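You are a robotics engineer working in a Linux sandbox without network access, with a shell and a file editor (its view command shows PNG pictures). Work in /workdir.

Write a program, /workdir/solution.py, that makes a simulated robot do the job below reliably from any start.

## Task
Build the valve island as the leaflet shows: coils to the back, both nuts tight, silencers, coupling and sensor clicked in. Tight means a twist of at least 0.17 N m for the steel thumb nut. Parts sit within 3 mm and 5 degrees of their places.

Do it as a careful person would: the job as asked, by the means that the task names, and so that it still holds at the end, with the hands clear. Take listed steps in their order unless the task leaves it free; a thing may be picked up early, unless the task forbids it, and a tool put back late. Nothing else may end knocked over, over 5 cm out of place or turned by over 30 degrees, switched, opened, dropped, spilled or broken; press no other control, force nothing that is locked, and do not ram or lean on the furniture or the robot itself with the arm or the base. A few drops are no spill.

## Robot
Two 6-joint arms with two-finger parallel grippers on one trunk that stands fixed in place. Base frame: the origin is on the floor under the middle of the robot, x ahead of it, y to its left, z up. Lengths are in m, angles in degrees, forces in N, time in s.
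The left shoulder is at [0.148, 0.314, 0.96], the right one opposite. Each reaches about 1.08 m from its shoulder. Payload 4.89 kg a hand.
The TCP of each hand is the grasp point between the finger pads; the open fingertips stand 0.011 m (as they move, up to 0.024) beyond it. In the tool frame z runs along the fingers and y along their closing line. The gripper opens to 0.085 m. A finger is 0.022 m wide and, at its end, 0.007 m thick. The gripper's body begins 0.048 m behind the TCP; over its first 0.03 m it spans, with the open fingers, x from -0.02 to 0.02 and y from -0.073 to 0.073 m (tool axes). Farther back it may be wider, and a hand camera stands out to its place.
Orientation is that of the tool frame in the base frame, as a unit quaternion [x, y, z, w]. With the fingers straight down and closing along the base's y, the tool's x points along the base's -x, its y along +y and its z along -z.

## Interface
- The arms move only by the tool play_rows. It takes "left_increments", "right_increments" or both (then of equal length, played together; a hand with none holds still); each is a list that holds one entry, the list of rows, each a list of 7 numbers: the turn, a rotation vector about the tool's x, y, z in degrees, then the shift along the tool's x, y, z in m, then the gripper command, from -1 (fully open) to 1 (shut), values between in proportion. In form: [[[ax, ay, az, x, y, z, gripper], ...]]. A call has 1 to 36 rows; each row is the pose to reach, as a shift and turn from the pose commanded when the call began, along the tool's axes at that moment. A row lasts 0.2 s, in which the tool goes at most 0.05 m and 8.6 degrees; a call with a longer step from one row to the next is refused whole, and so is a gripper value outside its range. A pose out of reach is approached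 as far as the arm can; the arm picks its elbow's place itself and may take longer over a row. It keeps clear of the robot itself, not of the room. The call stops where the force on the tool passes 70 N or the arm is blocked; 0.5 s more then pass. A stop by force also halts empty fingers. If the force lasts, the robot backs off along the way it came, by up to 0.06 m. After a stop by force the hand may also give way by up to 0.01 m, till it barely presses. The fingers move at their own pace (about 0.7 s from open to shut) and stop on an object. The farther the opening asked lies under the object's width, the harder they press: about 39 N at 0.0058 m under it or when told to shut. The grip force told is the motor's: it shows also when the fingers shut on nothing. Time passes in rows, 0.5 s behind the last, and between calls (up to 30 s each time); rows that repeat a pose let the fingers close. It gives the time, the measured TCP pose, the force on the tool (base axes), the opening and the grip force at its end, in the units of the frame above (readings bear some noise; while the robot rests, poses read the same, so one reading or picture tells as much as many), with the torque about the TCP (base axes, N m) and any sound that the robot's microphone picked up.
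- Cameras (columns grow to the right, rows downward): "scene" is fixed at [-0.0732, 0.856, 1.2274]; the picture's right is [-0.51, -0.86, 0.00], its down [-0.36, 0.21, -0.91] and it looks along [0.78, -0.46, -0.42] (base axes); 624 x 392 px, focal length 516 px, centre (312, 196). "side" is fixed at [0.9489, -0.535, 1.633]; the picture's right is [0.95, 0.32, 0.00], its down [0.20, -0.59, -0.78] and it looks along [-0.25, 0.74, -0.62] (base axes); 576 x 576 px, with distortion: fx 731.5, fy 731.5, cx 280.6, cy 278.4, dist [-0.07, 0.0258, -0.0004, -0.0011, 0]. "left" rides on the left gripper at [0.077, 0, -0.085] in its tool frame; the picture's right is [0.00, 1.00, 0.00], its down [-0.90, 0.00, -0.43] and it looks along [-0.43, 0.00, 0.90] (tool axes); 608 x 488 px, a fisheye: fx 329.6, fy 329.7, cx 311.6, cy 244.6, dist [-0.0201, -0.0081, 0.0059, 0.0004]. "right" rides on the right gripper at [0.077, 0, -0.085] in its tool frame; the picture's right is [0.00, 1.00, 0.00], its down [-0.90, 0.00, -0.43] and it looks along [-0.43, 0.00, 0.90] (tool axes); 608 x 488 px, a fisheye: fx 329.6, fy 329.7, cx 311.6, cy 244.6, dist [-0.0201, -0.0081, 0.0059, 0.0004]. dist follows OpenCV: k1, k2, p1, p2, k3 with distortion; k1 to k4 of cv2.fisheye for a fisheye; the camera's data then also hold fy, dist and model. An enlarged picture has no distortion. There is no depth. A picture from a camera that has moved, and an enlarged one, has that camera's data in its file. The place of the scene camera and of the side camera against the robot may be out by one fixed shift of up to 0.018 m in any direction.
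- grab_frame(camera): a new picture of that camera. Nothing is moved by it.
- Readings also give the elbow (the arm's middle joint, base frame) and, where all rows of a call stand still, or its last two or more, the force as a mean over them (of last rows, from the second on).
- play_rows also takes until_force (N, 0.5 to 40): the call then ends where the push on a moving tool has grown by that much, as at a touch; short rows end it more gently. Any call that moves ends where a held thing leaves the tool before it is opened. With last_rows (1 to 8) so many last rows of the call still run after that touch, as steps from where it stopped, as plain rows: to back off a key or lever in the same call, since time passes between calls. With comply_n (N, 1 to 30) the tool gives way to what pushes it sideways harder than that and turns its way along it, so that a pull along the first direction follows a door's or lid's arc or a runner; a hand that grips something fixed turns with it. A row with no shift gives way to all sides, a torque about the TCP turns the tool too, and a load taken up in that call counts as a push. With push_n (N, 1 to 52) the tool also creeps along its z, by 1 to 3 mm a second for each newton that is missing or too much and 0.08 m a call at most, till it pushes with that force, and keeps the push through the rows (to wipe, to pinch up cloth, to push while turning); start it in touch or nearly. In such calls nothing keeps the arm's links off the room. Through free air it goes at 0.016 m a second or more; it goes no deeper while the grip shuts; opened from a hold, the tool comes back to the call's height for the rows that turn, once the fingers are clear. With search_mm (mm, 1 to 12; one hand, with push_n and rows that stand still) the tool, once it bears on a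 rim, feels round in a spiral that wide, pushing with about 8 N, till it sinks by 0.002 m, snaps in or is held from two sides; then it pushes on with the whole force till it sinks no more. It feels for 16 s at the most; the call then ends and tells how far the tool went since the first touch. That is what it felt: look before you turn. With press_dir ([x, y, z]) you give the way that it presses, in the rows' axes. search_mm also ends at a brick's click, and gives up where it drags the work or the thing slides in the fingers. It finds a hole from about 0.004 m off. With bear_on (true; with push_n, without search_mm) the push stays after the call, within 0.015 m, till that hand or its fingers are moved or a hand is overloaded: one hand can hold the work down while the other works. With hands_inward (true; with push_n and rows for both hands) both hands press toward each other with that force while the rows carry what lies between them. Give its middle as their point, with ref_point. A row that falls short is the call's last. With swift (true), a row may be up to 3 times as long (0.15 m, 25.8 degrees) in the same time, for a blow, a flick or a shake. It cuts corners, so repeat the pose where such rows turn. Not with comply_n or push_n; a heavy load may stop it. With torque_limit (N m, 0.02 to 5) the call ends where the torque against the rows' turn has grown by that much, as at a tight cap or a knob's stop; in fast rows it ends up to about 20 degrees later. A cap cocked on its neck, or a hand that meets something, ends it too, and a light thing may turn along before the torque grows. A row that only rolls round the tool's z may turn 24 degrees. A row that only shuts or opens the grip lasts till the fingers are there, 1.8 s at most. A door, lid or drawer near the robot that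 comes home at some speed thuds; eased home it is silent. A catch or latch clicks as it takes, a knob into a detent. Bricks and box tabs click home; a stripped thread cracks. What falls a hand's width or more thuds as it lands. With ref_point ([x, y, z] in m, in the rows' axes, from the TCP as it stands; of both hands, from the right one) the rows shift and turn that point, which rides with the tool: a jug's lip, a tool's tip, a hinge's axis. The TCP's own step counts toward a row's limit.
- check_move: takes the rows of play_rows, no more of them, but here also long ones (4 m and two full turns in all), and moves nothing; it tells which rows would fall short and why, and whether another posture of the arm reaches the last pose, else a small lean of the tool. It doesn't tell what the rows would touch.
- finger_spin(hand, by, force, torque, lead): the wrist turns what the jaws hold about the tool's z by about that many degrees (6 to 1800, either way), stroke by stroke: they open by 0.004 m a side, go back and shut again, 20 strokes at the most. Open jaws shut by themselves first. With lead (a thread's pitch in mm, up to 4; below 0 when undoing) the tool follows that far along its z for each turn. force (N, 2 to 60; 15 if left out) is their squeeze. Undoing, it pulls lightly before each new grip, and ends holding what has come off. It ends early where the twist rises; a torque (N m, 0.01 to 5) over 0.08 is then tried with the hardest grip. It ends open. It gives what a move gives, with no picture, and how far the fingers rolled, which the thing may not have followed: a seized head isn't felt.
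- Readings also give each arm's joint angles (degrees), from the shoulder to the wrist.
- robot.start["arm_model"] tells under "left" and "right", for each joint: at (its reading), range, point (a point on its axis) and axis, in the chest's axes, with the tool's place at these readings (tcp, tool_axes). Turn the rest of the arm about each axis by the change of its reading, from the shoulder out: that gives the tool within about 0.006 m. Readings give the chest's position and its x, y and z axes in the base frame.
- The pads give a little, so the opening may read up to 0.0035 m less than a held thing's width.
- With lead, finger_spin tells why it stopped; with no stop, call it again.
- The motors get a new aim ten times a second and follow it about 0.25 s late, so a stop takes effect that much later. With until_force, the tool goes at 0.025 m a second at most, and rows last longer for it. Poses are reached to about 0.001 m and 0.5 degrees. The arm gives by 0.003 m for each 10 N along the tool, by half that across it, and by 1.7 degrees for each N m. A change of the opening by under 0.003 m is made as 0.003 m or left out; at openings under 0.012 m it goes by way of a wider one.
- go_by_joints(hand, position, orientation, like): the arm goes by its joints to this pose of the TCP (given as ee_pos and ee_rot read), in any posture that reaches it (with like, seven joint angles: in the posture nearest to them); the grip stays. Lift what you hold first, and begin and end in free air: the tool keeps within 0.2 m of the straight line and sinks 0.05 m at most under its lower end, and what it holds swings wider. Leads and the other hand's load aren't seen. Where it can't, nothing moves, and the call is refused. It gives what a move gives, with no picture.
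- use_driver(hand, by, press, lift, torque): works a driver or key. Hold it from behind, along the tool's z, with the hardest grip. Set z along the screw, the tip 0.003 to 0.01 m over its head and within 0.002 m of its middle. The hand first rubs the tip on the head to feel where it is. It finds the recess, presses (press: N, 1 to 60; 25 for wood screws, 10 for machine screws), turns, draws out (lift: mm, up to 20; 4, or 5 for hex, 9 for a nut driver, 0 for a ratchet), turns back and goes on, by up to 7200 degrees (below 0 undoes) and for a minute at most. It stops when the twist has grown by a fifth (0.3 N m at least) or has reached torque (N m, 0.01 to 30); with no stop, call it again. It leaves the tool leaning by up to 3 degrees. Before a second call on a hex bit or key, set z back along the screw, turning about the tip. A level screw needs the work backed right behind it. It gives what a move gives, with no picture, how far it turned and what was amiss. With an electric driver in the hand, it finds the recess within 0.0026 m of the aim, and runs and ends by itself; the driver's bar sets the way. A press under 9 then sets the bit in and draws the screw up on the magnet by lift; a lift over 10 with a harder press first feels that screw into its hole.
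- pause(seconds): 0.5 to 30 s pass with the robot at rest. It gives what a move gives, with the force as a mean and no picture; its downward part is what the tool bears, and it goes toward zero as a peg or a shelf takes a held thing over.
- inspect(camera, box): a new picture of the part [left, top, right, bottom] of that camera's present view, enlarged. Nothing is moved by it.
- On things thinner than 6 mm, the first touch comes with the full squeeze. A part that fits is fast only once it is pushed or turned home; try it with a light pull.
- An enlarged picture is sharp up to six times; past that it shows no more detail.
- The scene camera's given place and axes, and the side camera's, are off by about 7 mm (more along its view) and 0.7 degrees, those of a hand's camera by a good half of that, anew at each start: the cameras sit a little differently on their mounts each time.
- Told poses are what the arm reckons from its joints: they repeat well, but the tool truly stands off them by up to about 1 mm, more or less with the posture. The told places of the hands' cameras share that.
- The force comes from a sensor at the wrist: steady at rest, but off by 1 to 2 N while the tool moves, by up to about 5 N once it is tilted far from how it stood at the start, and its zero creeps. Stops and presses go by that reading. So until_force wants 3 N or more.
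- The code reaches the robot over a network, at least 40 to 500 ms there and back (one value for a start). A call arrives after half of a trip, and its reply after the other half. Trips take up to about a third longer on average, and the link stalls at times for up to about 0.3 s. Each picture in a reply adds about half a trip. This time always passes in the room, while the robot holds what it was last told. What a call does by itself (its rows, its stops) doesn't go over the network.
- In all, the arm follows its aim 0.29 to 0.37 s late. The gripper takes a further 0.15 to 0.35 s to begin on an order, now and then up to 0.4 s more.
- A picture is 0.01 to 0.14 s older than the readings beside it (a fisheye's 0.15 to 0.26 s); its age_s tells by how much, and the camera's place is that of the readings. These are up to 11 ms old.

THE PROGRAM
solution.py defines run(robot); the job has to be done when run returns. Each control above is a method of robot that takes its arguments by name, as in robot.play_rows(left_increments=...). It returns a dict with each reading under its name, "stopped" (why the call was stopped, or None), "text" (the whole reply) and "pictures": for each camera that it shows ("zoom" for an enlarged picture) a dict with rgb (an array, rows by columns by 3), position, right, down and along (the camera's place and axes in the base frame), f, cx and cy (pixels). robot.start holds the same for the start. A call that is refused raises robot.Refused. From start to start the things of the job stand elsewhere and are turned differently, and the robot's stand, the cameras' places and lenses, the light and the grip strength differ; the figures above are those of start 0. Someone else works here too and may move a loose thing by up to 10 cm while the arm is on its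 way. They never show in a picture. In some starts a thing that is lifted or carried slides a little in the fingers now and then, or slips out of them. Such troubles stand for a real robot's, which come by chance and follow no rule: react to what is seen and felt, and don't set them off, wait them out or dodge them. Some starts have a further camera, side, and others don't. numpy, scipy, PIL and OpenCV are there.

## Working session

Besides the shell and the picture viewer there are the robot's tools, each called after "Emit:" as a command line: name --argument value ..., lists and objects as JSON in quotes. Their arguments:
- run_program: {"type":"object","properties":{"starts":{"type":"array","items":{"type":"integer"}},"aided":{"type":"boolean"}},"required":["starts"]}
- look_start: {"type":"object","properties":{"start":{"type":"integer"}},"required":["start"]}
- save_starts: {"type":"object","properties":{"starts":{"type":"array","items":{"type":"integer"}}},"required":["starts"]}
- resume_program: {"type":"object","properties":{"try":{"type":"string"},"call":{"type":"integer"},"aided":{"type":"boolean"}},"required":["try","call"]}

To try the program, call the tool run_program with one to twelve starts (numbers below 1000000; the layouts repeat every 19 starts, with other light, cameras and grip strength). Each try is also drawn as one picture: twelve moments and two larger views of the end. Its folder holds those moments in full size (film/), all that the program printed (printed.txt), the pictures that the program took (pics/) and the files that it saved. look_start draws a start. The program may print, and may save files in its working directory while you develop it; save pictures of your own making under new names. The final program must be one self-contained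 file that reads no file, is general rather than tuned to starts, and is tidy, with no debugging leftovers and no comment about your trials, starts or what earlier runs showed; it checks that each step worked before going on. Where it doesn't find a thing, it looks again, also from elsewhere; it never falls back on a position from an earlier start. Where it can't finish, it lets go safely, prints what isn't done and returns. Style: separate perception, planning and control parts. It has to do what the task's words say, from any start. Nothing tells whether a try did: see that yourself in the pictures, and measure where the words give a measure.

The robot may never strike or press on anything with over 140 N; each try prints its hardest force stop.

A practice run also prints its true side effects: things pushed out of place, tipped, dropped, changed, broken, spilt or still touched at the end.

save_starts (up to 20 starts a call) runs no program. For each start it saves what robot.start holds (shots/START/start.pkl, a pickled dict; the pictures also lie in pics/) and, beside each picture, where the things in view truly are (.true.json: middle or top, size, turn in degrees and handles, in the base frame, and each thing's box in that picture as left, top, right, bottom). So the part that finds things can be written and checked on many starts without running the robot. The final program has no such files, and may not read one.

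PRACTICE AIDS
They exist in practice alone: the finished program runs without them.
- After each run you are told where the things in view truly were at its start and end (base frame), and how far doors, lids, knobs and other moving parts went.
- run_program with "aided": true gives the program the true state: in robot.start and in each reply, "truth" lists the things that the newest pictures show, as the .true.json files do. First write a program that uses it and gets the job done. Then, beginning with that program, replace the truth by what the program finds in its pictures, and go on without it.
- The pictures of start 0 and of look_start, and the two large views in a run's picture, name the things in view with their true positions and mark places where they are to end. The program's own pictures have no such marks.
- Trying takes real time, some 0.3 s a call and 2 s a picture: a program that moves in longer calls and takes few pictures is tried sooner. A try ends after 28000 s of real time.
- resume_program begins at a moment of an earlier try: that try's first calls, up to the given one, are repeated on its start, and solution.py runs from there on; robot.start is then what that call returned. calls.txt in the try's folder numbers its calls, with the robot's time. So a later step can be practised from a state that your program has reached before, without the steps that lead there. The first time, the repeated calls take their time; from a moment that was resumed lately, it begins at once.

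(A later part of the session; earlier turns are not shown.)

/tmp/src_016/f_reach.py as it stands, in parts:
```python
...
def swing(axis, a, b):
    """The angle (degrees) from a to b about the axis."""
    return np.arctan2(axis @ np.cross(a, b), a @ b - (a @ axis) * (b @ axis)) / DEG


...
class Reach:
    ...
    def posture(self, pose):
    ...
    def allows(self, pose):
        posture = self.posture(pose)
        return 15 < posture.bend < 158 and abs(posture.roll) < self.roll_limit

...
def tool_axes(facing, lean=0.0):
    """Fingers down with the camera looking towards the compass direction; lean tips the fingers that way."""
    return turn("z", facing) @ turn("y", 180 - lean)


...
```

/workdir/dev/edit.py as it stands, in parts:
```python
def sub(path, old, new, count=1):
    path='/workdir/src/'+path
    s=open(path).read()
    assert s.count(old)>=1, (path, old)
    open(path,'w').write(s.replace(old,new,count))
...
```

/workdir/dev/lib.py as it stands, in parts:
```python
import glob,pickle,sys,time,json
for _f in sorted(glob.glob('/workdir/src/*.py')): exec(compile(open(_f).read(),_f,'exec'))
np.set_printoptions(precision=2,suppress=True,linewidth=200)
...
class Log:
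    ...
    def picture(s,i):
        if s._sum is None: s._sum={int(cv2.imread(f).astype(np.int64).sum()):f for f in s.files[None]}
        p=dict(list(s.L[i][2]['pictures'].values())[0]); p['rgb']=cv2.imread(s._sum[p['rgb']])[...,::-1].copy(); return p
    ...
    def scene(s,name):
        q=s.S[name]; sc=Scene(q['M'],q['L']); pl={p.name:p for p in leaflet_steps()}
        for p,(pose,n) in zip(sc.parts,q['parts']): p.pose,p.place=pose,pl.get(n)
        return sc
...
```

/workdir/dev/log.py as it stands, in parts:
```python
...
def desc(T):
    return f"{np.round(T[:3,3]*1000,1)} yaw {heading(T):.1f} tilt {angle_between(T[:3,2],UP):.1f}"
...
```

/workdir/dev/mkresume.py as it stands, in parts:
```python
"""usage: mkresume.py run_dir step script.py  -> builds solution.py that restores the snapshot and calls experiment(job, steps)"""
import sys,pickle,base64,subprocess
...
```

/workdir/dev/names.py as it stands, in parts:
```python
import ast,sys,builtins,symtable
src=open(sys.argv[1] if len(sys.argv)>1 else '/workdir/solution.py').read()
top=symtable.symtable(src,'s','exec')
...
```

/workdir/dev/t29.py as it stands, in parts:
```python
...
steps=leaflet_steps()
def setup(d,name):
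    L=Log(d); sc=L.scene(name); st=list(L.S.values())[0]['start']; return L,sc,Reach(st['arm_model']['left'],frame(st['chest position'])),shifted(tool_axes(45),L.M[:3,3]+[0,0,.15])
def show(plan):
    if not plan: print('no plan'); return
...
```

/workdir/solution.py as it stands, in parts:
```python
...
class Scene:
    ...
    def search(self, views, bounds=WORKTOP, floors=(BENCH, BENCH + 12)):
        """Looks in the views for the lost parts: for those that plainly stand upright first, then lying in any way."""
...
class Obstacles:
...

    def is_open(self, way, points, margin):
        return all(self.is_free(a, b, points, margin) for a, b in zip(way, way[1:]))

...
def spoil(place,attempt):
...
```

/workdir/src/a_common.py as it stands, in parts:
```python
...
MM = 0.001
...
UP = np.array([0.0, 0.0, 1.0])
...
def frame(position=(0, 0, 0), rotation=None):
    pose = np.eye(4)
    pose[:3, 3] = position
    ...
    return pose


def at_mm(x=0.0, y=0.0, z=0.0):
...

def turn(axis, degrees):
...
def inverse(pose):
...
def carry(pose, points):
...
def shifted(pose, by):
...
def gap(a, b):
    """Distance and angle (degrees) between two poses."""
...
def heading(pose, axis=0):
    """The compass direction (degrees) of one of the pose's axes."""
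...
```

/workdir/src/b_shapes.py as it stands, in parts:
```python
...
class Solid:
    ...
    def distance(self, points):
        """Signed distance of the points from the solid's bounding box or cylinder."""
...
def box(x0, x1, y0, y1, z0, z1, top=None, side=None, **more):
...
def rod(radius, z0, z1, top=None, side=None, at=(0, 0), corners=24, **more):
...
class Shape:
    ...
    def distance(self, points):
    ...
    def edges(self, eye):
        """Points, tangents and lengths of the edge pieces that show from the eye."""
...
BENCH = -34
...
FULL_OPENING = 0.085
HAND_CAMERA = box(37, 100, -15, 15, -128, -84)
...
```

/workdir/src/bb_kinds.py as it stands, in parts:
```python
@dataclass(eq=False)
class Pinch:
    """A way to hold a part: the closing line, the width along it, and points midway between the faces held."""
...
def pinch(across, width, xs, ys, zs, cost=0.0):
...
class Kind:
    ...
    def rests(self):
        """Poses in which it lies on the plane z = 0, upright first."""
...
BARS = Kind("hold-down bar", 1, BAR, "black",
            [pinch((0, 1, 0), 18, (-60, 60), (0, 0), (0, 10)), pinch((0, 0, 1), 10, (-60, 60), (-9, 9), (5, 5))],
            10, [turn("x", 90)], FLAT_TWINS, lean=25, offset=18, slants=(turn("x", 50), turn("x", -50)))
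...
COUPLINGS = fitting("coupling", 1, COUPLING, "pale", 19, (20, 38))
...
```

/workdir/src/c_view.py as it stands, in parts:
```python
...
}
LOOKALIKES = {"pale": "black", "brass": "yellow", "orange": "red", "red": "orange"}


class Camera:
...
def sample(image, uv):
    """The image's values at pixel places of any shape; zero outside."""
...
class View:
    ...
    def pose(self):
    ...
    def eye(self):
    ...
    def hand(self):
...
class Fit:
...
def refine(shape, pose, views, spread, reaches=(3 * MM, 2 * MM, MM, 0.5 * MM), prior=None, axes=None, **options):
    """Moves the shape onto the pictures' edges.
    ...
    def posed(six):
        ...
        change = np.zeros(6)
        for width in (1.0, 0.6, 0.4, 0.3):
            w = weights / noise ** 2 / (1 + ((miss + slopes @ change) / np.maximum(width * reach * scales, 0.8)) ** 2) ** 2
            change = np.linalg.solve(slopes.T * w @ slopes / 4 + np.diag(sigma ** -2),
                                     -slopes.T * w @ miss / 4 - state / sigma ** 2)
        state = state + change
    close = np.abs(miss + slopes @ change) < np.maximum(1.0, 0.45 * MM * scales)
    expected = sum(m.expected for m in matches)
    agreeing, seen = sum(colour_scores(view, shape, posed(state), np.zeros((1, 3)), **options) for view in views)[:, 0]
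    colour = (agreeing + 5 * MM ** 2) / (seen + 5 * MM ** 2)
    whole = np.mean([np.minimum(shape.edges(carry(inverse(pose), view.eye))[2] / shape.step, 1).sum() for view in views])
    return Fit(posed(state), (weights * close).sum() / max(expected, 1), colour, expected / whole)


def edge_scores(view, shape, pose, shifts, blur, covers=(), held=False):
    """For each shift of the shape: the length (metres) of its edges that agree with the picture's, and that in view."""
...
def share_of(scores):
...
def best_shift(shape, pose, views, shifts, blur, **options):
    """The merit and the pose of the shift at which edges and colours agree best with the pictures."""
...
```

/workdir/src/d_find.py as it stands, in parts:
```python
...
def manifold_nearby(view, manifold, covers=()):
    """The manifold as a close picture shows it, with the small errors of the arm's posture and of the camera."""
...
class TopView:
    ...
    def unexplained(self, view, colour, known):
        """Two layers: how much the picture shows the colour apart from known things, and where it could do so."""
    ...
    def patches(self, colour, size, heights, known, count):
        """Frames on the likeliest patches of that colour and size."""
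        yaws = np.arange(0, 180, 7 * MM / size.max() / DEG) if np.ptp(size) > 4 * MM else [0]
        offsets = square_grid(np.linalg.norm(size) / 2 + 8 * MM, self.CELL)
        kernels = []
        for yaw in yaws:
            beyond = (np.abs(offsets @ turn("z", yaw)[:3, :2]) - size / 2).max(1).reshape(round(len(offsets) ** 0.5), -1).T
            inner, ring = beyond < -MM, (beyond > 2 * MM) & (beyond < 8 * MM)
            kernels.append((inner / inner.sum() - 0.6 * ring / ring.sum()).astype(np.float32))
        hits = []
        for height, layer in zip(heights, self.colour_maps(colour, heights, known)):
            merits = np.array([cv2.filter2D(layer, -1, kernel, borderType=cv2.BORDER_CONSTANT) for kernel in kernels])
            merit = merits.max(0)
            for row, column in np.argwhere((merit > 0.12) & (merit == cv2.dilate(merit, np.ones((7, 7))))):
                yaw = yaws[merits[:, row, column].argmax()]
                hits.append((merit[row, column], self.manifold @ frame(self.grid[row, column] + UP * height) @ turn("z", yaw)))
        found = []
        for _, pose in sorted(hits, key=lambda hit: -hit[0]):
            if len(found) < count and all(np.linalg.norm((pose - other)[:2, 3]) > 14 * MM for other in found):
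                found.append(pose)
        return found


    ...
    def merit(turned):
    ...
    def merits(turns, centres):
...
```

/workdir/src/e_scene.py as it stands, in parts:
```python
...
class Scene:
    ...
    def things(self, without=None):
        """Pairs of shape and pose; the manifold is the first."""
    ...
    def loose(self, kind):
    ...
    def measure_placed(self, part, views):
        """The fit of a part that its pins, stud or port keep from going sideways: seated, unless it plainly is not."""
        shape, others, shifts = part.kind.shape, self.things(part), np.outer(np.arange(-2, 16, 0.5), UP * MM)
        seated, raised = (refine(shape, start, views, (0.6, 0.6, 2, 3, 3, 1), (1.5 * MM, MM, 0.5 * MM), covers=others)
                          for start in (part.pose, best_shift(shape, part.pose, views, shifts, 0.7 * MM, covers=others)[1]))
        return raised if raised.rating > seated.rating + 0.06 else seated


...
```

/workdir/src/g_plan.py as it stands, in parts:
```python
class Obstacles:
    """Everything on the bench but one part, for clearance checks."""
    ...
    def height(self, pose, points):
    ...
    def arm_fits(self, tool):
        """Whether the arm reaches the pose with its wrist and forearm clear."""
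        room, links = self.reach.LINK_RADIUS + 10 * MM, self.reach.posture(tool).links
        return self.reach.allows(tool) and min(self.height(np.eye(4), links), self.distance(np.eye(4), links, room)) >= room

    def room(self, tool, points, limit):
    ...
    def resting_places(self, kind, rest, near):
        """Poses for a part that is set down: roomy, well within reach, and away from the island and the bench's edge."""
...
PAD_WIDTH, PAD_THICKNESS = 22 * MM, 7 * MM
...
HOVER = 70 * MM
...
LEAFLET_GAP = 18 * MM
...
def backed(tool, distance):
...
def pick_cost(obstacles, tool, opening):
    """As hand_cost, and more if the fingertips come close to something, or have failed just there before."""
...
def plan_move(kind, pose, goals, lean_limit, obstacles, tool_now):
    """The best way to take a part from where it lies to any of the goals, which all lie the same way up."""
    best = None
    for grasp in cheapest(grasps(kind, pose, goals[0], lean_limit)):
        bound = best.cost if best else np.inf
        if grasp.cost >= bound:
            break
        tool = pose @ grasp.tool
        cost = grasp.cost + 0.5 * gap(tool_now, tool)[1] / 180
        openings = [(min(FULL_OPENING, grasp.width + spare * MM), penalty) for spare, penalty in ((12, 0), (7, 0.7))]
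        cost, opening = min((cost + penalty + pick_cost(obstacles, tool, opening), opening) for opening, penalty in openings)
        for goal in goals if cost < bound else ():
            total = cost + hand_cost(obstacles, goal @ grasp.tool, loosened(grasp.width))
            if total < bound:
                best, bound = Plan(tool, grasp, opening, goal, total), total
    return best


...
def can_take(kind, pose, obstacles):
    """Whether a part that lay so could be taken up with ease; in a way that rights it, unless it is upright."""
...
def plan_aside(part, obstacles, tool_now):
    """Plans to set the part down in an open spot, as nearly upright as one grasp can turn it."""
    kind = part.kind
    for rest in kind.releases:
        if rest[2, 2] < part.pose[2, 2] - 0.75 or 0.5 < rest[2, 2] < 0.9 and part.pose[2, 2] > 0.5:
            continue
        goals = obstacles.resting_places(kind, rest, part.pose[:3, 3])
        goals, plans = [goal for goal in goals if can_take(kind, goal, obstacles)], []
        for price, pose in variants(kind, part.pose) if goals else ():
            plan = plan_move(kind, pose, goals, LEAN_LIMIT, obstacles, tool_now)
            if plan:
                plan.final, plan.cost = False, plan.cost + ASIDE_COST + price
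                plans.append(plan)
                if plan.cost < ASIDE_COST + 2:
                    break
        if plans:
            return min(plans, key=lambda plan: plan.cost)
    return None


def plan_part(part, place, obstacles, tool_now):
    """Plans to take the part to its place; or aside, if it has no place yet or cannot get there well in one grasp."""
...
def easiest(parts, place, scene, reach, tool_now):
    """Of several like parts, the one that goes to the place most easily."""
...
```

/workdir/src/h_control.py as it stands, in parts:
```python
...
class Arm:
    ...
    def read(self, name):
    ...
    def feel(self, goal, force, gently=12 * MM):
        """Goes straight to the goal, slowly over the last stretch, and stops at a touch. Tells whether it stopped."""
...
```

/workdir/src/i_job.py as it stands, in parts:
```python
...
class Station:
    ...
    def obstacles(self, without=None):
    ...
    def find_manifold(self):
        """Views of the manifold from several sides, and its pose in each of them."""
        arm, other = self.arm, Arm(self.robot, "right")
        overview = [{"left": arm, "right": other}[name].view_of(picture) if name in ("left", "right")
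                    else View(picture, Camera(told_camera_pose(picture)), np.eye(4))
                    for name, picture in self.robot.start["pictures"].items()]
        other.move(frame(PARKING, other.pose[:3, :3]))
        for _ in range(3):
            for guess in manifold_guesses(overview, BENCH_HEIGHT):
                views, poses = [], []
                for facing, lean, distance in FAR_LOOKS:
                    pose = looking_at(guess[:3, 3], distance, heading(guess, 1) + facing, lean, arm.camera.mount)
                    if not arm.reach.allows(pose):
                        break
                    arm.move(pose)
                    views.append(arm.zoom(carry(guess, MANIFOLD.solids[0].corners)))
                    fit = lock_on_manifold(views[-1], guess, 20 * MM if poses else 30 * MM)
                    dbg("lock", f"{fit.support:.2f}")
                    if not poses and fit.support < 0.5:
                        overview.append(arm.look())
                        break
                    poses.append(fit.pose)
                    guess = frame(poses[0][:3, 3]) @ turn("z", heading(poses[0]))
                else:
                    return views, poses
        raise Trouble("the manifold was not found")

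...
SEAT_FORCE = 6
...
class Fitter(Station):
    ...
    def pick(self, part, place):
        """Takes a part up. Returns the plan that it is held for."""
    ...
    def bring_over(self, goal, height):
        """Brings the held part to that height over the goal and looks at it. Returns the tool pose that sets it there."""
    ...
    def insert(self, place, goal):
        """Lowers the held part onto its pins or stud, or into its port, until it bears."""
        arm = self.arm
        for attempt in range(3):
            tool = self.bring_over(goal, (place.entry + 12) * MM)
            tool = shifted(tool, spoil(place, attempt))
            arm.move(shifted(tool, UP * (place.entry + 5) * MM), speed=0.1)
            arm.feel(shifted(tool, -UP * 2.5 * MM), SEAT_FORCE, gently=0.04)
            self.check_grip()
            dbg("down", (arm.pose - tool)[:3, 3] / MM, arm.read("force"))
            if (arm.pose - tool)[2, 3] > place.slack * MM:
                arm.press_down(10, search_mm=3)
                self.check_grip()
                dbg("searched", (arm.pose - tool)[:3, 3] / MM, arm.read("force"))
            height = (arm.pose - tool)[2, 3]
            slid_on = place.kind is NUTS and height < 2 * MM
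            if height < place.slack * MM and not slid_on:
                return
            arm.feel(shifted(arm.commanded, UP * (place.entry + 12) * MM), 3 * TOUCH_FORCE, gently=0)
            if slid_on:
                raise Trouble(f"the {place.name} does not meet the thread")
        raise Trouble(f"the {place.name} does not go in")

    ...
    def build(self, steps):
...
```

```bash
cd /workdir && cat > dev/t34.py <<'E'
exec(open('/workdir/dev/t29.py').read().split('if __name__')[0])
def loop(sc,part,place,reach,now):
    for _ in range(4):
        t=time.time(); p=plan_part(part,place,Obstacles(sc,reach,part),now); show(p); print('  ',round(time.time()-t,1))
        if not p or p.final: break
        g=p.goal
        if 0.5<g[2,2]<0.9:
            c=carry(g,part.kind.shape.centre); g=turn('z',heading(g,0 if part.kind is BARS else 1)-(0 if part.kind is BARS else 90))@part.kind.rests[0]; g=shifted(g,c*[1,1,0]+UP*(L.M[2,3]+BENCH*MM))
        part.pose=g; part.set_aside=True
L,sc,reach,now=setup('runs/018_start1998','hold-down bar'); part=sc.loose(BARS)[0]; part.pose=L.M@at_mm(4.6,91,-25)@turn('z',176.6)@turn('x',90)
loop(sc,part,steps[12],reach,now)
print('coupling')
L,sc,reach,now=setup('runs/018_start1997','coupling'); part=sc.loose(COUPLINGS)[0]; print(desc(inverse(L.M)@part.pose))
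for yaw in (0,70,160,250):
    part.set_aside=False
    part.pose=L.M@at_mm(-200,-130,BENCH)@turn('z',yaw)@COUPLINGS.rests[1]
    loop(sc,part,steps[11],reach,now)
E
timeout 550 python3 dev/t34.py; cat dev/all.txt; cat dev/det.py
```

```text
cost 13.8 lean 45/45 False [-58.54   4.8    5.  ] goal [-343.54   -3.54  -25.  ] yaw 135.00 tilt 90.00
   16.7
cost 6.3 lean 10/10 False [-18.14   0.81   5.  ] goal [-365.   60.  -25.] yaw 90.00 tilt 90.00
   3.4
cost 6.2 lean 10/10 False [-18.14   0.81   5.  ] goal [-365.   60.  -25.] yaw 90.00 tilt 90.00
   3.3
cost 6.2 lean 10/10 False [-18.14   0.81   5.  ] goal [-365.   60.  -25.] yaw 90.00 tilt 90.00
   3.7
coupling
[-373.47   22.3   -34.94] yaw -2.04 tilt 0.02
cost 9.9 lean 42/50 True [ 0.49  1.84 30.6 ] goal [-142.5  -22.   -11.8] yaw 90.00 tilt 0.00
   3.1
cost 6.6 lean 40/50 True [ 0.   -2.19 27.16] goal [-142.5  -22.   -11.8] yaw 150.00 tilt 0.00
   0.1
cost 6.3 lean 40/50 True [ 0.   -2.19 27.16] goal [-142.5  -22.   -11.8] yaw 150.00 tilt 0.00
   0.1
cost 6.4 lean 40/50 True [ 0.   -2.19 27.16] goal [-142.5  -22.   -11.8] yaw 150.00 tilt 0.00
   0.1
runs/007_start1 runs/007_start4 runs/007_start6 runs/007_start9 runs/008_start190 runs/008_start192 runs/008_start193 runs/008_start195 runs/008_start197 runs/008_start198 runs/008_start200 runs/008_start201 runs/008_start202 runs/008_start203 runs/012_start1024 runs/014_start1021 runs/014_start1022 runs/014_start1023 runs/014_start1025
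exec(open('/workdir/dev/lib.py').read())
def dbg(*a): print('     ',*a)
for d in sys.argv[1:]:
    if glob.glob(d+'/survey.pkl'):
        M,cam,V,T=survey_of(d); V=V[5:]
    else:
        L=Log(d); V=[L.view(i) for i in range(1,L.S['gasket 1']['call']+1) if L.L[i][0]=='grab_frame']; M,cam=L.M,L.cam; T=truth_of(int(d.split('start')[-1]))
    balance_colours(cam,V,M); t0=time.time()
    sc=Scene(M,find_leaflet(V,M).pose); sc.search(V); bad=[]
    for p in sc.parts:
        if p.pose is None: bad.append(p.kind.name+' LOST'); continue
        t,e=truth_err(p.kind,p.pose,T); tilt=angle_between(p.pose[:3,2],UP)
        if t is None or np.linalg.norm(e)>4 or abs(tilt-t['tilt'])>7: bad.append(f"{p.kind.name} e{np.linalg.norm(e):.0f} t{tilt:.0f}/{t and t['tilt']}")
    print(int(d.split('start')[-1])%19,d,f'{time.time()-t0:.0f}s',bad,flush=True)
    pickle.dump((M,sc.leaflet,[(p.kind.name,p.pose) for p in sc.parts if p.pose is not None]),open(d+'/det.pkl','wb'))
```

```bash
cd /workdir && python3 - <<'E'
exec(open('dev/edit.py').read())
sub('src/g_plan.py','''        if rest[2, 2] < part.pose[2, 2] - 0.75 or 0.5 < rest[2, 2] < 0.9 and part.pose[2, 2] > 0.5:
            continue
        goals = obstacles.resting_places(kind, rest, part.pose[:3, 3])
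        goals, plans = [goal for goal in goals if can_take(kind, goal, obstacles)], []
''','''        falls_flat = 0.5 < rest[2, 2] < 0.9
        if rest[2, 2] < part.pose[2, 2] - 0.75 or falls_flat and part.pose[2, 2] > 0.5:
            continue
        goals = obstacles.resting_places(kind, rest, part.pose[:3, 3])
        goals, plans = [goal for goal in goals if falls_flat or can_take(kind, goal, obstacles)], []
''')
E
cat dev/edit.py; sed -i 's/^for yaw in (0,70,160,250):/for yaw in ():/' dev/t34.py; timeout 550 python3 dev/t34.py
```

```text
def sub(path, old, new, count=1):
    path='/workdir/src/'+path
    s=open(path).read()
    assert s.count(old)>=1, (path, old)
    open(path,'w').write(s.replace(old,new,count))
def between(path, first, last, new):
    """replace from the text first up to (not including) the text last"""
    path='/workdir/src/'+path
    s=open(path).read(); a=s.index(first); b=s.index(last,a+1) if last else len(s)
    open(path,'w').write(s[:a]+new+s[b:])
cost 13.8 lean 45/45 False [-58.54   4.8    5.  ] goal [-343.54   -3.54  -25.  ] yaw 135.00 tilt 90.00
   15.3
cost 6.3 lean 10/10 False [-18.14   0.81   5.  ] goal [-365.   60.  -25.] yaw 90.00 tilt 90.00
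   3.5
cost 6.2 lean 10/10 False [-18.14   0.81   5.  ] goal [-365.   60.  -25.] yaw 90.00 tilt 90.00
   3.2
cost 6.2 lean 10/10 False [-18.14   0.81   5.  ] goal [-365.   60.  -25.] yaw 90.00 tilt 90.00
   3.2
coupling
[-373.47   22.3   -34.94] yaw -2.04 tilt 0.02Traceback (most recent call last):
  File "<stdin>", line 2, in <module>
  File "<string>", line 3, in sub
FileNotFoundError: [Errno 2] No such file or directory: '/workdir/src/src/g_plan.py'
```

```bash
cd /workdir && python3 - <<'E'
exec(open('dev/edit.py').read())
sub('g_plan.py','''        if rest[2, 2] < part.pose[2, 2] - 0.75 or 0.5 < rest[2, 2] < 0.9 and part.pose[2, 2] > 0.5:
            continue
        goals = obstacles.resting_places(kind, rest, part.pose[:3, 3])
        goals, plans = [goal for goal in goals if can_take(kind, goal, obstacles)], []
''','''        falls_flat = 0.5 < rest[2, 2] < 0.9
        if rest[2, 2] < part.pose[2, 2] - 0.75 or falls_flat and part.pose[2, 2] > 0.5:
            continue
        goals = obstacles.resting_places(kind, rest, part.pose[:3, 3])
        goals, plans = [goal for goal in goals if falls_flat or can_take(kind, goal, obstacles)], []
''')
E
timeout 550 python3 dev/t34.py
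```

```text
cost 15.5 lean 40/54 False [55.61  7.16  5.  ] goal [-317.29  -77.29  -27.11] yaw -45.00 tilt 50.00
   10.4
cost 0.6 lean 10/10 True [18.7   0.    2.61] goal [ 0.  0. 38.] yaw 180.00 tilt 0.00
   0.3
coupling
[-373.47   22.3   -34.94] yaw -2.04 tilt 0.02
```

```bash
cd /workdir && A=($(cat dev/all.txt)); (OMP_NUM_THREADS=1 OPENBLAS_NUM_THREADS=1 python3 dev/det.py ${A[@]:0:10} > /tmp/det_a.txt 2>&1 &  OMP_NUM_THREADS=1 OPENBLAS_NUM_THREADS=1 python3 dev/det.py ${A[@]:10} > /tmp/det_b.txt 2>&1; wait); cat /tmp/det_a.txt /tmp/det_b.txt
```

```text
      search sensor False 0.57 [-216.99  -40.47  -35.1 ] yaw -2.14 tilt 0.04
      search sensor True 0.57 [-216.99  -40.47  -35.1 ] yaw -2.14 tilt 0.04
1 runs/007_start1 44s ['yellow valve e2 t7/0']
4 runs/007_start4 42s []
      search coupling True 0.74 [-298.1    26.54  -23.22] yaw 0.57 tilt 93.31
6 runs/007_start6 56s []
9 runs/007_start9 38s []
      search sensor False 0.59 [-256.34  156.17  -36.18] yaw -0.89 tilt 0.04
      search sensor True 0.59 [-256.34  156.17  -36.18] yaw -0.89 tilt 0.04
0 runs/008_start190 66s []
2 runs/008_start192 38s ['thumb nut e4 t0/0']
3 runs/008_start193 46s []
5 runs/008_start195 43s []
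7 runs/008_start197 45s []
      search silencer False 0.13 [-403.86 -149.64  -30.02] yaw 0.38 tilt 0.01
      search silencer True 0.40 [250.71 174.37  12.98] yaw 1.28 tilt 179.98
8 runs/008_start198 52s ['silencer LOST']
      search yellow valve False 0.58 [198.79  14.17 -34.39] yaw -97.09 tilt 0.10
      search yellow valve True 0.58 [198.79  14.17 -34.39] yaw -97.09 tilt 0.10
10 runs/008_start200 120s []
      search sensor False 0.57 [-364.93   75.16  -34.85] yaw 2.06 tilt 0.04
      search sensor True 0.57 [-364.93   75.16  -34.85] yaw 2.06 tilt 0.04
11 runs/008_start201 61s []
      search yellow valve False 0.59 [ 203.69 -176.9   -34.59] yaw 67.17 tilt 0.02
      search yellow valve True 0.59 [ 203.69 -176.9   -34.59] yaw 67.17 tilt 0.02
12 runs/008_start202 124s []
13 runs/008_start203 46s []
17 runs/012_start1024 42s ['coupling e5 t0/0']
14 runs/014_start1021 42s []
15 runs/014_start1022 42s []
16 runs/014_start1023 22s []
18 runs/014_start1025 25s []
```

```bash
cd /workdir && A=($(cat dev/all.txt | sed 's#runs/008_start198##')); (OMP_NUM_THREADS=1 OPENBLAS_NUM_THREADS=1 python3 dev/plan.py ${A[@]:0:9} > /tmp/pl_a.txt 2>&1 &  OMP_NUM_THREADS=1 OPENBLAS_NUM_THREADS=1 python3 dev/plan.py ${A[@]:9} > /tmp/pl_b.txt 2>&1; wait); cat /tmp/pl_a.txt /tmp/pl_b.txt | cut -c1-170
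```

```text
1
   *hold-down bar  1.7s cost 6.6/0.2 w18 o30 lean 10/10 cant -0 tip [18.  0.  6.] ASIDE [-360.   40.  -34.]-90
4
   gasket 1        0.7s cost 2.9/2.8 w22 o34 lean 10/10 cant -0 tip [ 0. 16.  3.] 
   *hold-down bar  8.2s cost 7.8/0.3 w18 o30 lean 12/10 cant 7 tip [18.  0.  6.] ASIDE [-360.  -80.  -34.]-45
   *silencer      11.5s cost 8.2/2.0 w16 o28 lean 0/0 cant -0 tip [ 0.  0. 28.] ASIDE [ 140. -140.  -34.]-45
6
   coupling        0.0s cost 7.0/6.8 w19 o31 lean 43/50 cant -0 tip [ 0. -2. 27.] 
9
   gasket 4        0.1s cost 5.2/4.8 w62 o74 lean 35/10 cant 5 tip [-0.  0.  3.] 
   *coupling       3.3s cost 6.3/0.3 w19 o31 lean 0/0 cant -0 tip [ 0.  0. 21.] ASIDE [-260.  -60.  -34.]-0
   blue valve      4.4s cost 8.3/7.4 w21 o33 lean 31/30 cant 2 tip [ 0. 26. 22.] 
0
2
   *hold-down bar  1.5s cost 6.5/0.2 w18 o30 lean 10/10 cant -0 tip [-19.   0.   3.] ASIDE [-360.   80.  -34.]135
   left nut       12.6s cost 10.9/2.3 w24 o31 lean 30/30 cant -0 tip [-1.  2.  6.] ASIDE [300. -60. -34.]-90
3
   gasket 1        0.7s cost 3.0/1.6 w62 o74 lean 1/0 cant -0 tip [0. 0. 1.] 
   gasket 4        1.5s cost 2.6/2.1 w22 o34 lean 20/20 cant 0 tip [0. 5. 4.] 
5
   *hold-down bar  2.0s cost 6.5/0.2 w18 o30 lean 10/10 cant 0 tip [-19.   0.   3.] ASIDE [-360.   80.  -34.]90
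   yellow valve    5.1s cost 2.9/0.4 w21 o28 lean 10/10 cant -0 tip [ 0. -0. 17.] 
   left nut        7.2s cost 7.0/0.8 w24 o36 lean 20/20 cant -0 tip [-1.  2.  4.] ASIDE [ 280. -100.  -34.]-90
7
   gasket 1        1.2s cost 2.7/2.1 w22 o34 lean 20/20 cant 0 tip [0. 5. 4.] 
   *hold-down bar  2.6s cost 6.5/0.2 w18 o30 lean 10/10 cant -0 tip [19.  0.  3.] ASIDE [-360.   80.  -34.]-90
   *silencer      14.1s cost 8.1/2.0 w16 o28 lean 0/0 cant -0 tip [ 0.  0. 28.] ASIDE [240.  20. -34.]-45
10
   *hold-down bar  1.6s cost 6.5/0.2 w18 o30 lean 10/10 cant 0 tip [-19.   0.   3.] ASIDE [-360.   80.  -34.]90
   right nut       3.8s cost 6.3/0.2 w24 o36 lean 10/10 cant -0 tip [0. 1. 4.] ASIDE [300.   0. -34.]-45
11
12
   gasket 1        0.4s cost 2.6/2.1 w22 o34 lean 20/20 cant -0 tip [ 0. -5.  4.] 
13
   *hold-down bar  2.6s cost 6.5/0.2 w18 o30 lean 10/10 cant -0 tip [-19.   0.   3.] ASIDE [-340.  -80.  -34.]135
17
   *hold-down bar  2.2s cost 6.6/0.2 w18 o30 lean 10/10 cant -0 tip [19.  0.  3.] ASIDE [-360.   80.  -34.]-90
   yellow valve    0.4s cost 2.5/1.5 w21 o33 lean 21/20 cant -3 tip [ 0. -2. 22.] 
   left nut       17.0s cost 15.1/7.2 w24 o36 lean 40/40 cant -0 tip [ 1. -4.  9.] ASIDE [240. -80. -34.]-45
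14
   * NO PLAN
    hold-down bar NO PLAN 21.820221662521362
15
   gasket 4        0.2s cost 4.8/4.4 w62 o74 lean 38/0 cant -5 tip [4. 0. 1.] 
   *hold-down bar  2.6s cost 6.6/0.2 w18 o30 lean 10/10 cant 0 tip [19.  0.  4.] ASIDE [-380.   80.  -34.]-90
16
   *hold-down bar  2.8s cost 6.5/0.2 w18 o30 lean 10/10 cant 0 tip [-19.   0.   3.] ASIDE [-360.   20.  -34.]90
   front silencer  0.9s cost 2.7/2.3 w16 o28 lean 30/30 cant 0 tip [ 1.  4. 22.] 
18
   *hold-down bar  2.0s cost 6.5/0.2 w18 o30 lean 10/10 cant 0 tip [-19.   0.   4.] ASIDE [-380.   80.  -34.]90
```

```bash
cd /workdir && cat > build.py <<'E'
"""python3 build.py [extras]  |  python3 build.py --final"""
import glob,re,sys
s='\n\n'.join(open(f).read() for f in sorted(glob.glob('/workdir/src/*.py')))
if sys.argv[1:]==['--final']:
    s=''.join(l for l in s.splitlines(True) if not re.match(r'\s*(dbg|keep)\(',l))
    assert not re.search(r'\b(dbg|spoil|desc|true_error|_tb)\b|\bkeep\(|open\(',s.replace('is_open(','')),'leftover'
else:
    for f in sys.argv[1:]: s+='\n\n'+open(f).read()
compile(s,'solution.py','exec'); open('/workdir/solution.py','w').write(s); print(len(s.splitlines()),'lines')
E
python3 - <<'E'
exec(open('dev/edit.py').read())
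sub('i_job.py','''        for attempt in range(3):
            tool = self.bring_over(goal, (place.entry + 12) * MM)
            tool = shifted(tool, spoil(place, attempt))
''','''        for _ in range(3):
            tool = self.bring_over(goal, (place.entry + 12) * MM)
''')
E
python3 build.py --final; awk 'length>120{print FILENAME":"FNR": "length": "$0}' src/*.py | grep -v ': *\(dbg\|keep\)(' | cut -c1-220; which ruff flake8 pyflakes pycodestyle black
```

```text
2360 lines
src/b_shapes.py:185: 122:         (-298, -203, 55, 93, 17), (-313, -188, 55, 93, 3), (200, 290, 74, 112, 17), (185, 305, 74, 112, 3))], step=4 * MM)
src/b_shapes.py:215: 123:     return Shape([box(-10.9, 10.9, -30.9, 30.9, 0, 14, drawn=0.3), box(-10.6, 10.6, -30.6, 30.6, 14, 33.8, colour, colour),
src/b_shapes.py:230: 122: SENSOR = (3.9, (11, 17.5, "brass"), [rod(10.5, 17.5, 41, None, "black"), rod(10.5, 41, 44, "black", "black", taper=0.81)])
src/bb_kinds.py:77: 123:     pinches = [pinch((1, 0, 0), 21.4, (0, 0), (-30, 30), (1, 33)), pinch((0, 1, 0), 80.4, (-9, 9), (9.3, 9.3), (6, 33), 6),
src/c_view.py:73: 122:             flat = flat / radius * theta * (1 + sum(k * theta ** (2 * i + 2) for i, k in enumerate(self.picture["dist"])))
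src/c_view.py:243: 123:             w = weights / noise ** 2 / (1 + ((miss + slopes @ change) / np.maximum(width * reach * scales, 0.8)) ** 2) ** 2
src/c_view.py:251: 121:     whole = np.mean([np.minimum(shape.edges(carry(inverse(pose), view.eye))[2] / shape.step, 1).sum() for view in views])
src/d_find.py:65: 125:     return refine(MANIFOLD, start, [view], (0.7, 0.7, 0.4, 0.1, 0.1, 0.2), (MM, 0.7 * MM, 0.5 * MM), manifold, covers=covers)
src/d_find.py:141: 123:             beyond = (np.abs(offsets @ turn("z", yaw)[:3, :2]) - size / 2).max(1).reshape(round(len(offsets) ** 0.5), -1).T
src/d_find.py:150: 127:                 hits.append((merit[row, column], self.manifold @ frame(self.grid[row, column] + UP * height) @ turn("z", yaw)))
src/d_find.py:192: 121:         hits = [best_shift(kind.shape, tool @ turn("y", tilt) @ inverse(tool) @ expected, views, shifts, step, **options)
src/d_find.py:208: 122:         return share_of(edge_scores(view, kind.detailed, turned, np.zeros((1, 3)), 0.3 * MM, covers) for view in views)[0]
src/d_find.py:232: 128:     layers = [{name: top.unexplained(view, name, known) @ np.float32([1, -0.3]) for name in set(colours)} for view in top.views]
src/d_find.py:239: 129:             agreeing += sum((sample(layer[name], uv[:, colours == name]) * weights[:, colours == name]).sum(1) for name in layer)
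src/e_scene.py:126: 124:                           for start in (part.pose, best_shift(shape, part.pose, views, shifts, 0.7 * MM, covers=others)[1]))
src/e_scene.py:140: 122:             *(Place(f"{side} nut", NUTS, at_mm(x, 0, 48), STUD_TOP - 48, 9) for side, x in zip(("left", "right"), STUDS))]
src/f_reach.py:37: 121:         self.upper, self.fore = (np.linalg.norm(np.cross(b - a, across)) for a, b in ((shoulder, elbow), (elbow, wrist)))
src/f_reach.py:39: 126:         self.roll_zero = model["at"][6] - self.roll_sense * swing(tool_axes[2], np.cross(across, -tool_axes[2]), tool_axes[0])
src/f_reach.py:47: 123:         forward, across = np.array([np.cos(bearing), np.sin(bearing), 0]), np.array([-np.sin(bearing), np.cos(bearing), 0])
src/f_reach.py:53: 121:         rise = np.arctan2(span[1], span[0]) + np.arctan2(self.fore * np.sin(bend), self.upper + self.fore * np.cos(bend))
src/g_plan.py:38: 124:         return self.reach.allows(tool) and min(self.height(np.eye(4), links), self.distance(np.eye(4), links, room)) >= room
src/g_plan.py:68: 126:                 if across and all(room <= 0 or self.is_open(leg, points, 0.6 * room) for leg, room in zip((up, down), rooms)):
src/g_plan.py:79: 128:         return next((near for step in np.arange(0, 0.1, 0.01) if self.reach.allows(near := shifted(pose, inward * step))), pose)
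src/g_plan.py:114: 121:         """Poses for a part that is set down: roomy, well within reach, and away from the island and the bench's edge."""
src/g_plan.py:128: 129:                     rated.append((room - 0.05 * np.linalg.norm(carry(self.manifold, base[:3, 3]) - near), self.manifold @ local))
src/g_plan.py:196: 140:     whole = min(len(face), np.sum((np.abs(face[:, 0] - middle[0]) < PAD_WIDTH / 2) & (face[:, 2] < face[:, 2].min() + kind.depth * MM)) + 1)
src/g_plan.py:233: 126:     if not (obstacles.arm_fits(tool) and obstacles.arm_fits(backed(tool, HOVER))) or obstacles.height(tool, hand.corners) < 0:
src/g_plan.py:252: 123:         cost += 2 * sum(gap(tool, miss)[0] < 6 * MM and abs(tool[:3, 1] @ miss[:3, 1]) > 0.95 for miss in obstacles.misses)
src/g_plan.py:266: 125:         cost, opening = min((cost + penalty + pick_cost(obstacles, tool, opening), opening) for opening, penalty in openings)
src/h_control.py:124: 122:         left = np.r_[np.arange(length - 5 * MM, gently, -5 * MM), np.arange(min(length, gently) - 1.5 * MM, 0, -1.5 * MM)]
src/i_job.py:101: 135:             poses = (looking_at(point, 0.31, heading(manifold, 1) + facing, lean + more, arm.camera.mount) for more in range(0, 40, 5))
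src/i_job.py:232: 123:                 arm.feel(shifted(tool, scene.manifold[:3, 1] * (push + LEAFLET_GAP - PAD_WIDTH / 2)), SEAT_FORCE, gently=1)
src/i_job.py:302: 137:         base = manifold_nearby(views[0], scene.manifold, [(views[0].hand, tool), (kind.shape, tool @ self.in_hand), *scene.things()[1:]])
src/i_job.py:314: 122:         """Brings the held part to that height over the goal and looks at it. Returns the tool pose that sets it there."""
src/i_job.py:409: 122:         """Takes hold of a nut on its stud and screws it down that far. Returns the turns made and whether it is tight."""
src/i_job.py:449: 123:         """Calls the step until it tells that it is done, or keeps failing alike. After trouble the hand is freed first."""
src/i_job.py:471: 124:             plan = self.pick(easiest(self.scene.loose(place.kind), place, self.scene, self.arm.reach, self.arm.pose), place)which: no ruff in (/usr/local/sbin:/usr/local/bin:/usr/sbin:/usr/bin:/sbin:/bin)
which: no flake8 in (/usr/local/sbin:/usr/local/bin:/usr/sbin:/usr/bin:/sbin:/bin)
which: no pyflakes in (/usr/local/sbin:/usr/local/bin:/usr/sbin:/usr/bin:/sbin:/bin)
which: no pycodestyle in (/usr/local/sbin:/usr/local/bin:/usr/sbin:/usr/bin:/sbin:/bin)
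which: no black in (/usr/local/sbin:/usr/local/bin:/usr/sbin:/usr/bin:/sbin:/bin)
```

```bash
cd /workdir && rm -rf /tmp/src_019 && cp -r src /tmp/src_019 && python3 - <<'E'
exec(open('dev/edit.py').read())
sub('b_shapes.py','''(200, 290, 74, 112, 17), (185, 305, 74, 112, 3))], step=4 * MM)''','''(200, 290, 74, 112, 17), (185, 305, 74, 112, 3))],
    step=4 * MM)''')
sub('b_shapes.py','''0, 14, drawn=0.3), box(-10.6,''','''0, 14, drawn=0.3),
                  box(-10.6,''')
sub('b_shapes.py','''SENSOR = (3.9, (11, 17.5, "brass"), [rod(10.5, 17.5, 41, None, "black"), rod(''','''SENSOR = (3.9, (11, 17.5, "brass"),
          [rod(10.5, 17.5, 41, None, "black"), rod(''')
sub('bb_kinds.py','''(1, 33)), pinch((0, 1, 0), 80.4''','''(1, 33)),
               pinch((0, 1, 0), 80.4''')
sub('c_view.py','''            flat = flat / radius * theta * (1 + sum(k * theta ** (2 * i + 2) for i, k in enumerate(self.picture["dist"])))
''','''            bulge = sum(k * theta ** (2 * i + 2) for i, k in enumerate(self.picture["dist"]))
            flat = flat / radius * theta * (1 + bulge)
''')
sub('c_view.py','''            w = weights / noise ** 2 / (1 + ((miss + slopes @ change) / np.maximum(width * reach * scales, 0.8)) ** 2) ** 2
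''','''            excess = (miss + slopes @ change) / np.maximum(width * reach * scales, 0.8)
            w = weights / noise ** 2 / (1 + excess ** 2) ** 2
''')
sub('c_view.py','''    whole = np.mean([np.minimum(shape.edges(carry(inverse(pose), view.eye))[2] / shape.step, 1).sum() for view in views])
''','''    eyes = carry(inverse(pose), [view.eye for view in views])
    whole = np.mean([np.minimum(shape.edges(eye)[2] / shape.step, 1).sum() for eye in eyes])
''')
sub('d_find.py','''(MM, 0.7 * MM, 0.5 * MM), manifold, covers=covers)''','''(MM, 0.7 * MM, 0.5 * MM),
                  prior=manifold, covers=covers)''')
sub('d_find.py','''        kernels = []
        for yaw in yaws:
            beyond = (np.abs(offsets @ turn("z", yaw)[:3, :2]) - size / 2).max(1).reshape(round(len(offsets) ** 0.5), -1).T
''','''        side, kernels = round(len(offsets) ** 0.5), []
        for yaw in yaws:
            beyond = (np.abs(offsets @ turn("z", yaw)[:3, :2]) - size / 2).max(1).reshape(side, side).T
''')
sub('d_find.py','''                yaw = yaws[merits[:, row, column].argmax()]
                hits.append((merit[row, column], self.manifold @ frame(self.grid[row, column] + UP * height) @ turn("z", yaw)))
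''','''                local = frame(self.grid[row, column] + UP * height) @ turn("z", yaws[merits[:, row, column].argmax()])
                hits.append((merit[row, column], self.manifold @ local))
''')
sub('d_find.py','''        hits = [best_shift(kind.shape, tool @ turn("y", tilt) @ inverse(tool) @ expected, views, shifts, step, **options)
                for tilt in tilts]
''','''        guesses = (tool @ turn("y", tilt) @ inverse(tool) @ expected for tilt in tilts)
        hits = [best_shift(kind.shape, guess, views, shifts, step, **options) for guess in guesses]
''')
sub('d_find.py','''        return share_of(edge_scores(view, kind.detailed, turned, np.zeros((1, 3)), 0.3 * MM, covers) for view in views)[0]
''','''        return share_of(edge_scores(view, kind.detailed, turned, NO_SHIFT, 0.3 * MM, covers) for view in views)[0]
''')
sub('c_view.py','''posed(state), np.zeros((1, 3)), **options)''','''posed(state), NO_SHIFT, **options)''')
sub('c_view.py','''"red": "orange"}
''','''"red": "orange"}
NO_SHIFT = np.zeros((1, 3))
''')
sub('d_find.py','''    layers = [{name: top.unexplained(view, name, known) @ np.float32([1, -0.3]) for name in set(colours)} for view in top.views]
''','''    layers = [{name: top.unexplained(view, name, known) @ np.float32([1, -0.3]) for name in set(colours)}
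              for view in top.views]
''')
sub('d_find.py','''            agreeing += sum((sample(layer[name], uv[:, colours == name]) * weights[:, colours == name]).sum(1) for name in layer)
''','''            for name, likeness in layer.items():
                agreeing += (sample(likeness, uv[:, colours == name]) * weights[:, colours == name]).sum(1)
''')
sub('e_scene.py','''        seated, raised = (refine(shape, start, views, (0.6, 0.6, 2, 3, 3, 1), (1.5 * MM, MM, 0.5 * MM), covers=others)
                          for start in (part.pose, best_shift(shape, part.pose, views, shifts, 0.7 * MM, covers=others)[1]))
''','''        _, lifted = best_shift(shape, part.pose, views, shifts, 0.7 * MM, covers=others)
        seated, raised = (refine(shape, start, views, (0.6, 0.6, 2, 3, 3, 1), (1.5 * MM, MM, 0.5 * MM), covers=others)
                          for start in (part.pose, lifted))
''')
sub('e_scene.py','''STUD_TOP - 48, 9) for side, x in zip(''','''STUD_TOP - 48, 9)
              for side, x in zip(''')
sub('f_reach.py','''        self.upper, self.fore = (np.linalg.norm(np.cross(b - a, across)) for a, b in ((shoulder, elbow), (elbow, wrist)))
''','''        self.upper, self.fore = np.linalg.norm(np.cross([elbow - shoulder, wrist - elbow], across), axis=1)
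''')
sub('f_reach.py','''        self.roll_zero = model["at"][6] - self.roll_sense * swing(tool_axes[2], np.cross(across, -tool_axes[2]), tool_axes[0])
''','''        roll = swing(tool_axes[2], np.cross(across, -tool_axes[2]), tool_axes[0])
        self.roll_zero = model["at"][6] - self.roll_sense * roll
''')
sub('f_reach.py','''        forward, across = np.array([np.cos(bearing), np.sin(bearing), 0]), np.array([-np.sin(bearing), np.cos(bearing), 0])
''','''        forward = np.array([np.cos(bearing), np.sin(bearing), 0])
        across = np.array([-forward[1], forward[0], 0])
''')
sub('f_reach.py','''        rise = np.arctan2(span[1], span[0]) + np.arctan2(self.fore * np.sin(bend), self.upper + self.fore * np.cos(bend))
''','''        rise = np.arctan2(span[1], span[0])
        rise += np.arctan2(self.fore * np.sin(bend), self.upper + self.fore * np.cos(bend))
''')
sub('g_plan.py','''        room, links = self.reach.LINK_RADIUS + 10 * MM, self.reach.posture(tool).links
        return self.reach.allows(tool) and min(self.height(np.eye(4), links), self.distance(np.eye(4), links, room)) >= room
''','''        if not self.reach.allows(tool):
            return False
        room, links = self.reach.LINK_RADIUS + 10 * MM, self.reach.posture(tool).links
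        return min(self.height(np.eye(4), links), self.distance(np.eye(4), links, room)) >= room
''')
sub('g_plan.py','''                if across and all(room <= 0 or self.is_open(leg, points, 0.6 * room) for leg, room in zip((up, down), rooms)):
''','''                legs = zip((up, down), rooms)
                if across and all(room <= 0 or self.is_open(leg, points, 0.6 * room) for leg, room in legs):
''')
sub('g_plan.py','''        return next((near for step in np.arange(0, 0.1, 0.01) if self.reach.allows(near := shifted(pose, inward * step))), pose)
''','''        nearer = (shifted(pose, inward * step) for step in np.arange(0, 0.1, 0.01))
        return next(filter(self.reach.allows, nearer), pose)
''')
sub('g_plan.py','''"""Poses for a part that is set down: roomy, well within reach, and away from the island and the bench's edge."""''','''"""Poses to set a part down in: roomy, well within reach, and away from the island and the bench's edge."""''')
sub('g_plan.py','''                    rated.append((room - 0.05 * np.linalg.norm(carry(self.manifold, base[:3, 3]) - near), self.manifold @ local))
''','''                    way = np.linalg.norm(carry(self.manifold, base[:3, 3]) - near)
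                    rated.append((room - 0.05 * way, self.manifold @ local))
''')
sub('g_plan.py','''    whole = min(len(face), np.sum((np.abs(face[:, 0] - middle[0]) < PAD_WIDTH / 2) & (face[:, 2] < face[:, 2].min() + kind.depth * MM)) + 1)
''','''    covered = (np.abs(face[:, 0] - middle[0]) < PAD_WIDTH / 2) & (face[:, 2] < face[:, 2].min() + kind.depth * MM)
    whole = min(len(face), covered.sum() + 1)
''')
sub('g_plan.py','''    if not (obstacles.arm_fits(tool) and obstacles.arm_fits(backed(tool, HOVER))) or obstacles.height(tool, hand.corners) < 0:
        return np.inf
    if obstacles.distance(tool, hand.skin, MM) < 0.2 * MM or obstacles.height(tool, HAND_CAMERA.corners) < 15 * MM:
        return np.inf
''','''    if (obstacles.height(tool, hand.corners) < 0 or obstacles.height(tool, HAND_CAMERA.corners) < 15 * MM
            or not obstacles.arm_fits(tool) or not obstacles.arm_fits(backed(tool, HOVER))
            or obstacles.distance(tool, hand.skin, MM) < 0.2 * MM):
        return np.inf
''')
sub('g_plan.py','''        cost += 2 * sum(gap(tool, miss)[0] < 6 * MM and abs(tool[:3, 1] @ miss[:3, 1]) > 0.95 for miss in obstacles.misses)
''','''        for miss in obstacles.misses:
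            cost += 2 * (gap(tool, miss)[0] < 6 * MM and abs(tool[:3, 1] @ miss[:3, 1]) > 0.95)
''')
sub('g_plan.py','''        openings = [(min(FULL_OPENING, grasp.width + spare * MM), penalty) for spare, penalty in ((12, 0), (7, 0.7))]
        cost, opening = min((cost + penalty + pick_cost(obstacles, tool, opening), opening) for opening, penalty in openings)
''','''        wide, tight = (min(FULL_OPENING, grasp.width + spare * MM) for spare in (12, 7))
        cost, opening = min((cost + pick_cost(obstacles, tool, wide), wide),
                            (cost + pick_cost(obstacles, tool, tight) + 0.7, tight))
''')
sub('h_control.py','''        left = np.r_[np.arange(length - 5 * MM, gently, -5 * MM), np.arange(min(length, gently) - 1.5 * MM, 0, -1.5 * MM)]
''','''        left = np.r_[np.arange(length - 5 * MM, gently, -5 * MM),
                     np.arange(min(length, gently) - 1.5 * MM, 0, -1.5 * MM)]
''')
sub('i_job.py','''arm.camera.mount) for more in range(0, 40, 5))''','''arm.camera.mount)
                     for more in range(0, 40, 5))''')
sub('i_job.py','''                arm.feel(shifted(tool, scene.manifold[:3, 1] * (push + LEAFLET_GAP - PAD_WIDTH / 2)), SEAT_FORCE, gently=1)
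''','''                stroke = scene.manifold[:3, 1] * (push + LEAFLET_GAP - PAD_WIDTH / 2)
                arm.feel(shifted(tool, stroke), SEAT_FORCE, gently=1)
''')
sub('i_job.py','''        base = manifold_nearby(views[0], scene.manifold, [(views[0].hand, tool), (kind.shape, tool @ self.in_hand), *scene.things()[1:]])
''','''        covers = [(views[0].hand, tool), (kind.shape, tool @ self.in_hand), *scene.things()[1:]]
        base = manifold_nearby(views[0], scene.manifold, covers)
''')
sub('i_job.py','''"""Brings the held part to that height over the goal and looks at it. Returns the tool pose that sets it there."""''','''"""Holds the part that high over the goal and looks at it. Returns the tool pose that sets it there."""''')
sub('i_job.py','''"""Takes hold of a nut on its stud and screws it down that far. Returns the turns made and whether it is tight."""''','''"""Screws a nut that far down its stud. Returns the turns made and whether it is tight."""''')
sub('i_job.py','''"""Calls the step until it tells that it is done, or keeps failing alike. After trouble the hand is freed first."""''','''"""Calls the step until it is done or keeps failing alike. After trouble the hand is freed first."""''')
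sub('i_job.py','''            plan = self.pick(easiest(self.scene.loose(place.kind), place, self.scene, self.arm.reach, self.arm.pose), place)
''','''            part = easiest(self.scene.loose(place.kind), place, self.scene, self.arm.reach, self.arm.pose)
            plan = self.pick(part, place)
''')
sub('bb_kinds.py','''@dataclass(eq=False)
class Pinch:''','''@dataclass(eq=False)
class Pinch:''')
E
awk 'length>120{print FILENAME":"FNR": "length": "$0}' src/*.py | grep -v ': *\(dbg\|keep\)(' | cut -c1-220; python3 build.py dev/log.py; python3 dev/names.py
(OMP_NUM_THREADS=1 python3 dev/det.py runs/007_start6 runs/008_start198 > /tmp/a.txt 2>&1 & OMP_NUM_THREADS=1 python3 dev/plan.py runs/007_start9 runs/008_start192 runs/007_start4 > /tmp/b.txt 2>&1; wait); cat /tmp/a.txt /tmp/b.txt
```

```text
2478 lines
unused: ['_sys', 'spoil', 'valve']
unused methods: []
      search coupling True 0.74 [-298.1    26.54  -23.22] yaw 0.57 tilt 93.31
6 runs/007_start6 50s []
      search silencer False 0.13 [-403.86 -149.64  -30.02] yaw 0.38 tilt 0.01
      search silencer True 0.40 [250.71 174.37  12.98] yaw 1.28 tilt 179.98
8 runs/008_start198 49s ['silencer LOST']
9
   gasket 4        0.1s cost 5.2/4.8 w62 o74 lean 35/10 cant 5 tip [-0.  0.  3.] 
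   *coupling       3.2s cost 6.3/0.3 w19 o31 lean 0/0 cant -0 tip [ 0.  0. 21.] ASIDE [-260.  -60.  -34.]-0
   blue valve      5.4s cost 8.3/7.4 w21 o33 lean 31/30 cant 2 tip [ 0. 26. 22.] 
2
   *hold-down bar  2.1s cost 6.5/0.2 w18 o30 lean 10/10 cant -0 tip [-19.   0.   3.] ASIDE [-360.   80.  -34.]135
   left nut       15.1s cost 10.9/2.3 w24 o31 lean 30/30 cant -0 tip [-1.  2.  6.] ASIDE [300. -60. -34.]-90
4
   gasket 1        1.1s cost 2.9/2.8 w22 o34 lean 10/10 cant -0 tip [ 0. 16.  3.] 
   *hold-down bar 11.9s cost 7.8/0.3 w18 o30 lean 12/10 cant 7 tip [18.  0.  6.] ASIDE [-360.  -80.  -34.]-45
   *silencer      11.4s cost 8.2/2.0 w16 o28 lean 0/0 cant -0 tip [ 0.  0. 28.] ASIDE [ 140. -140.  -34.]-45
```

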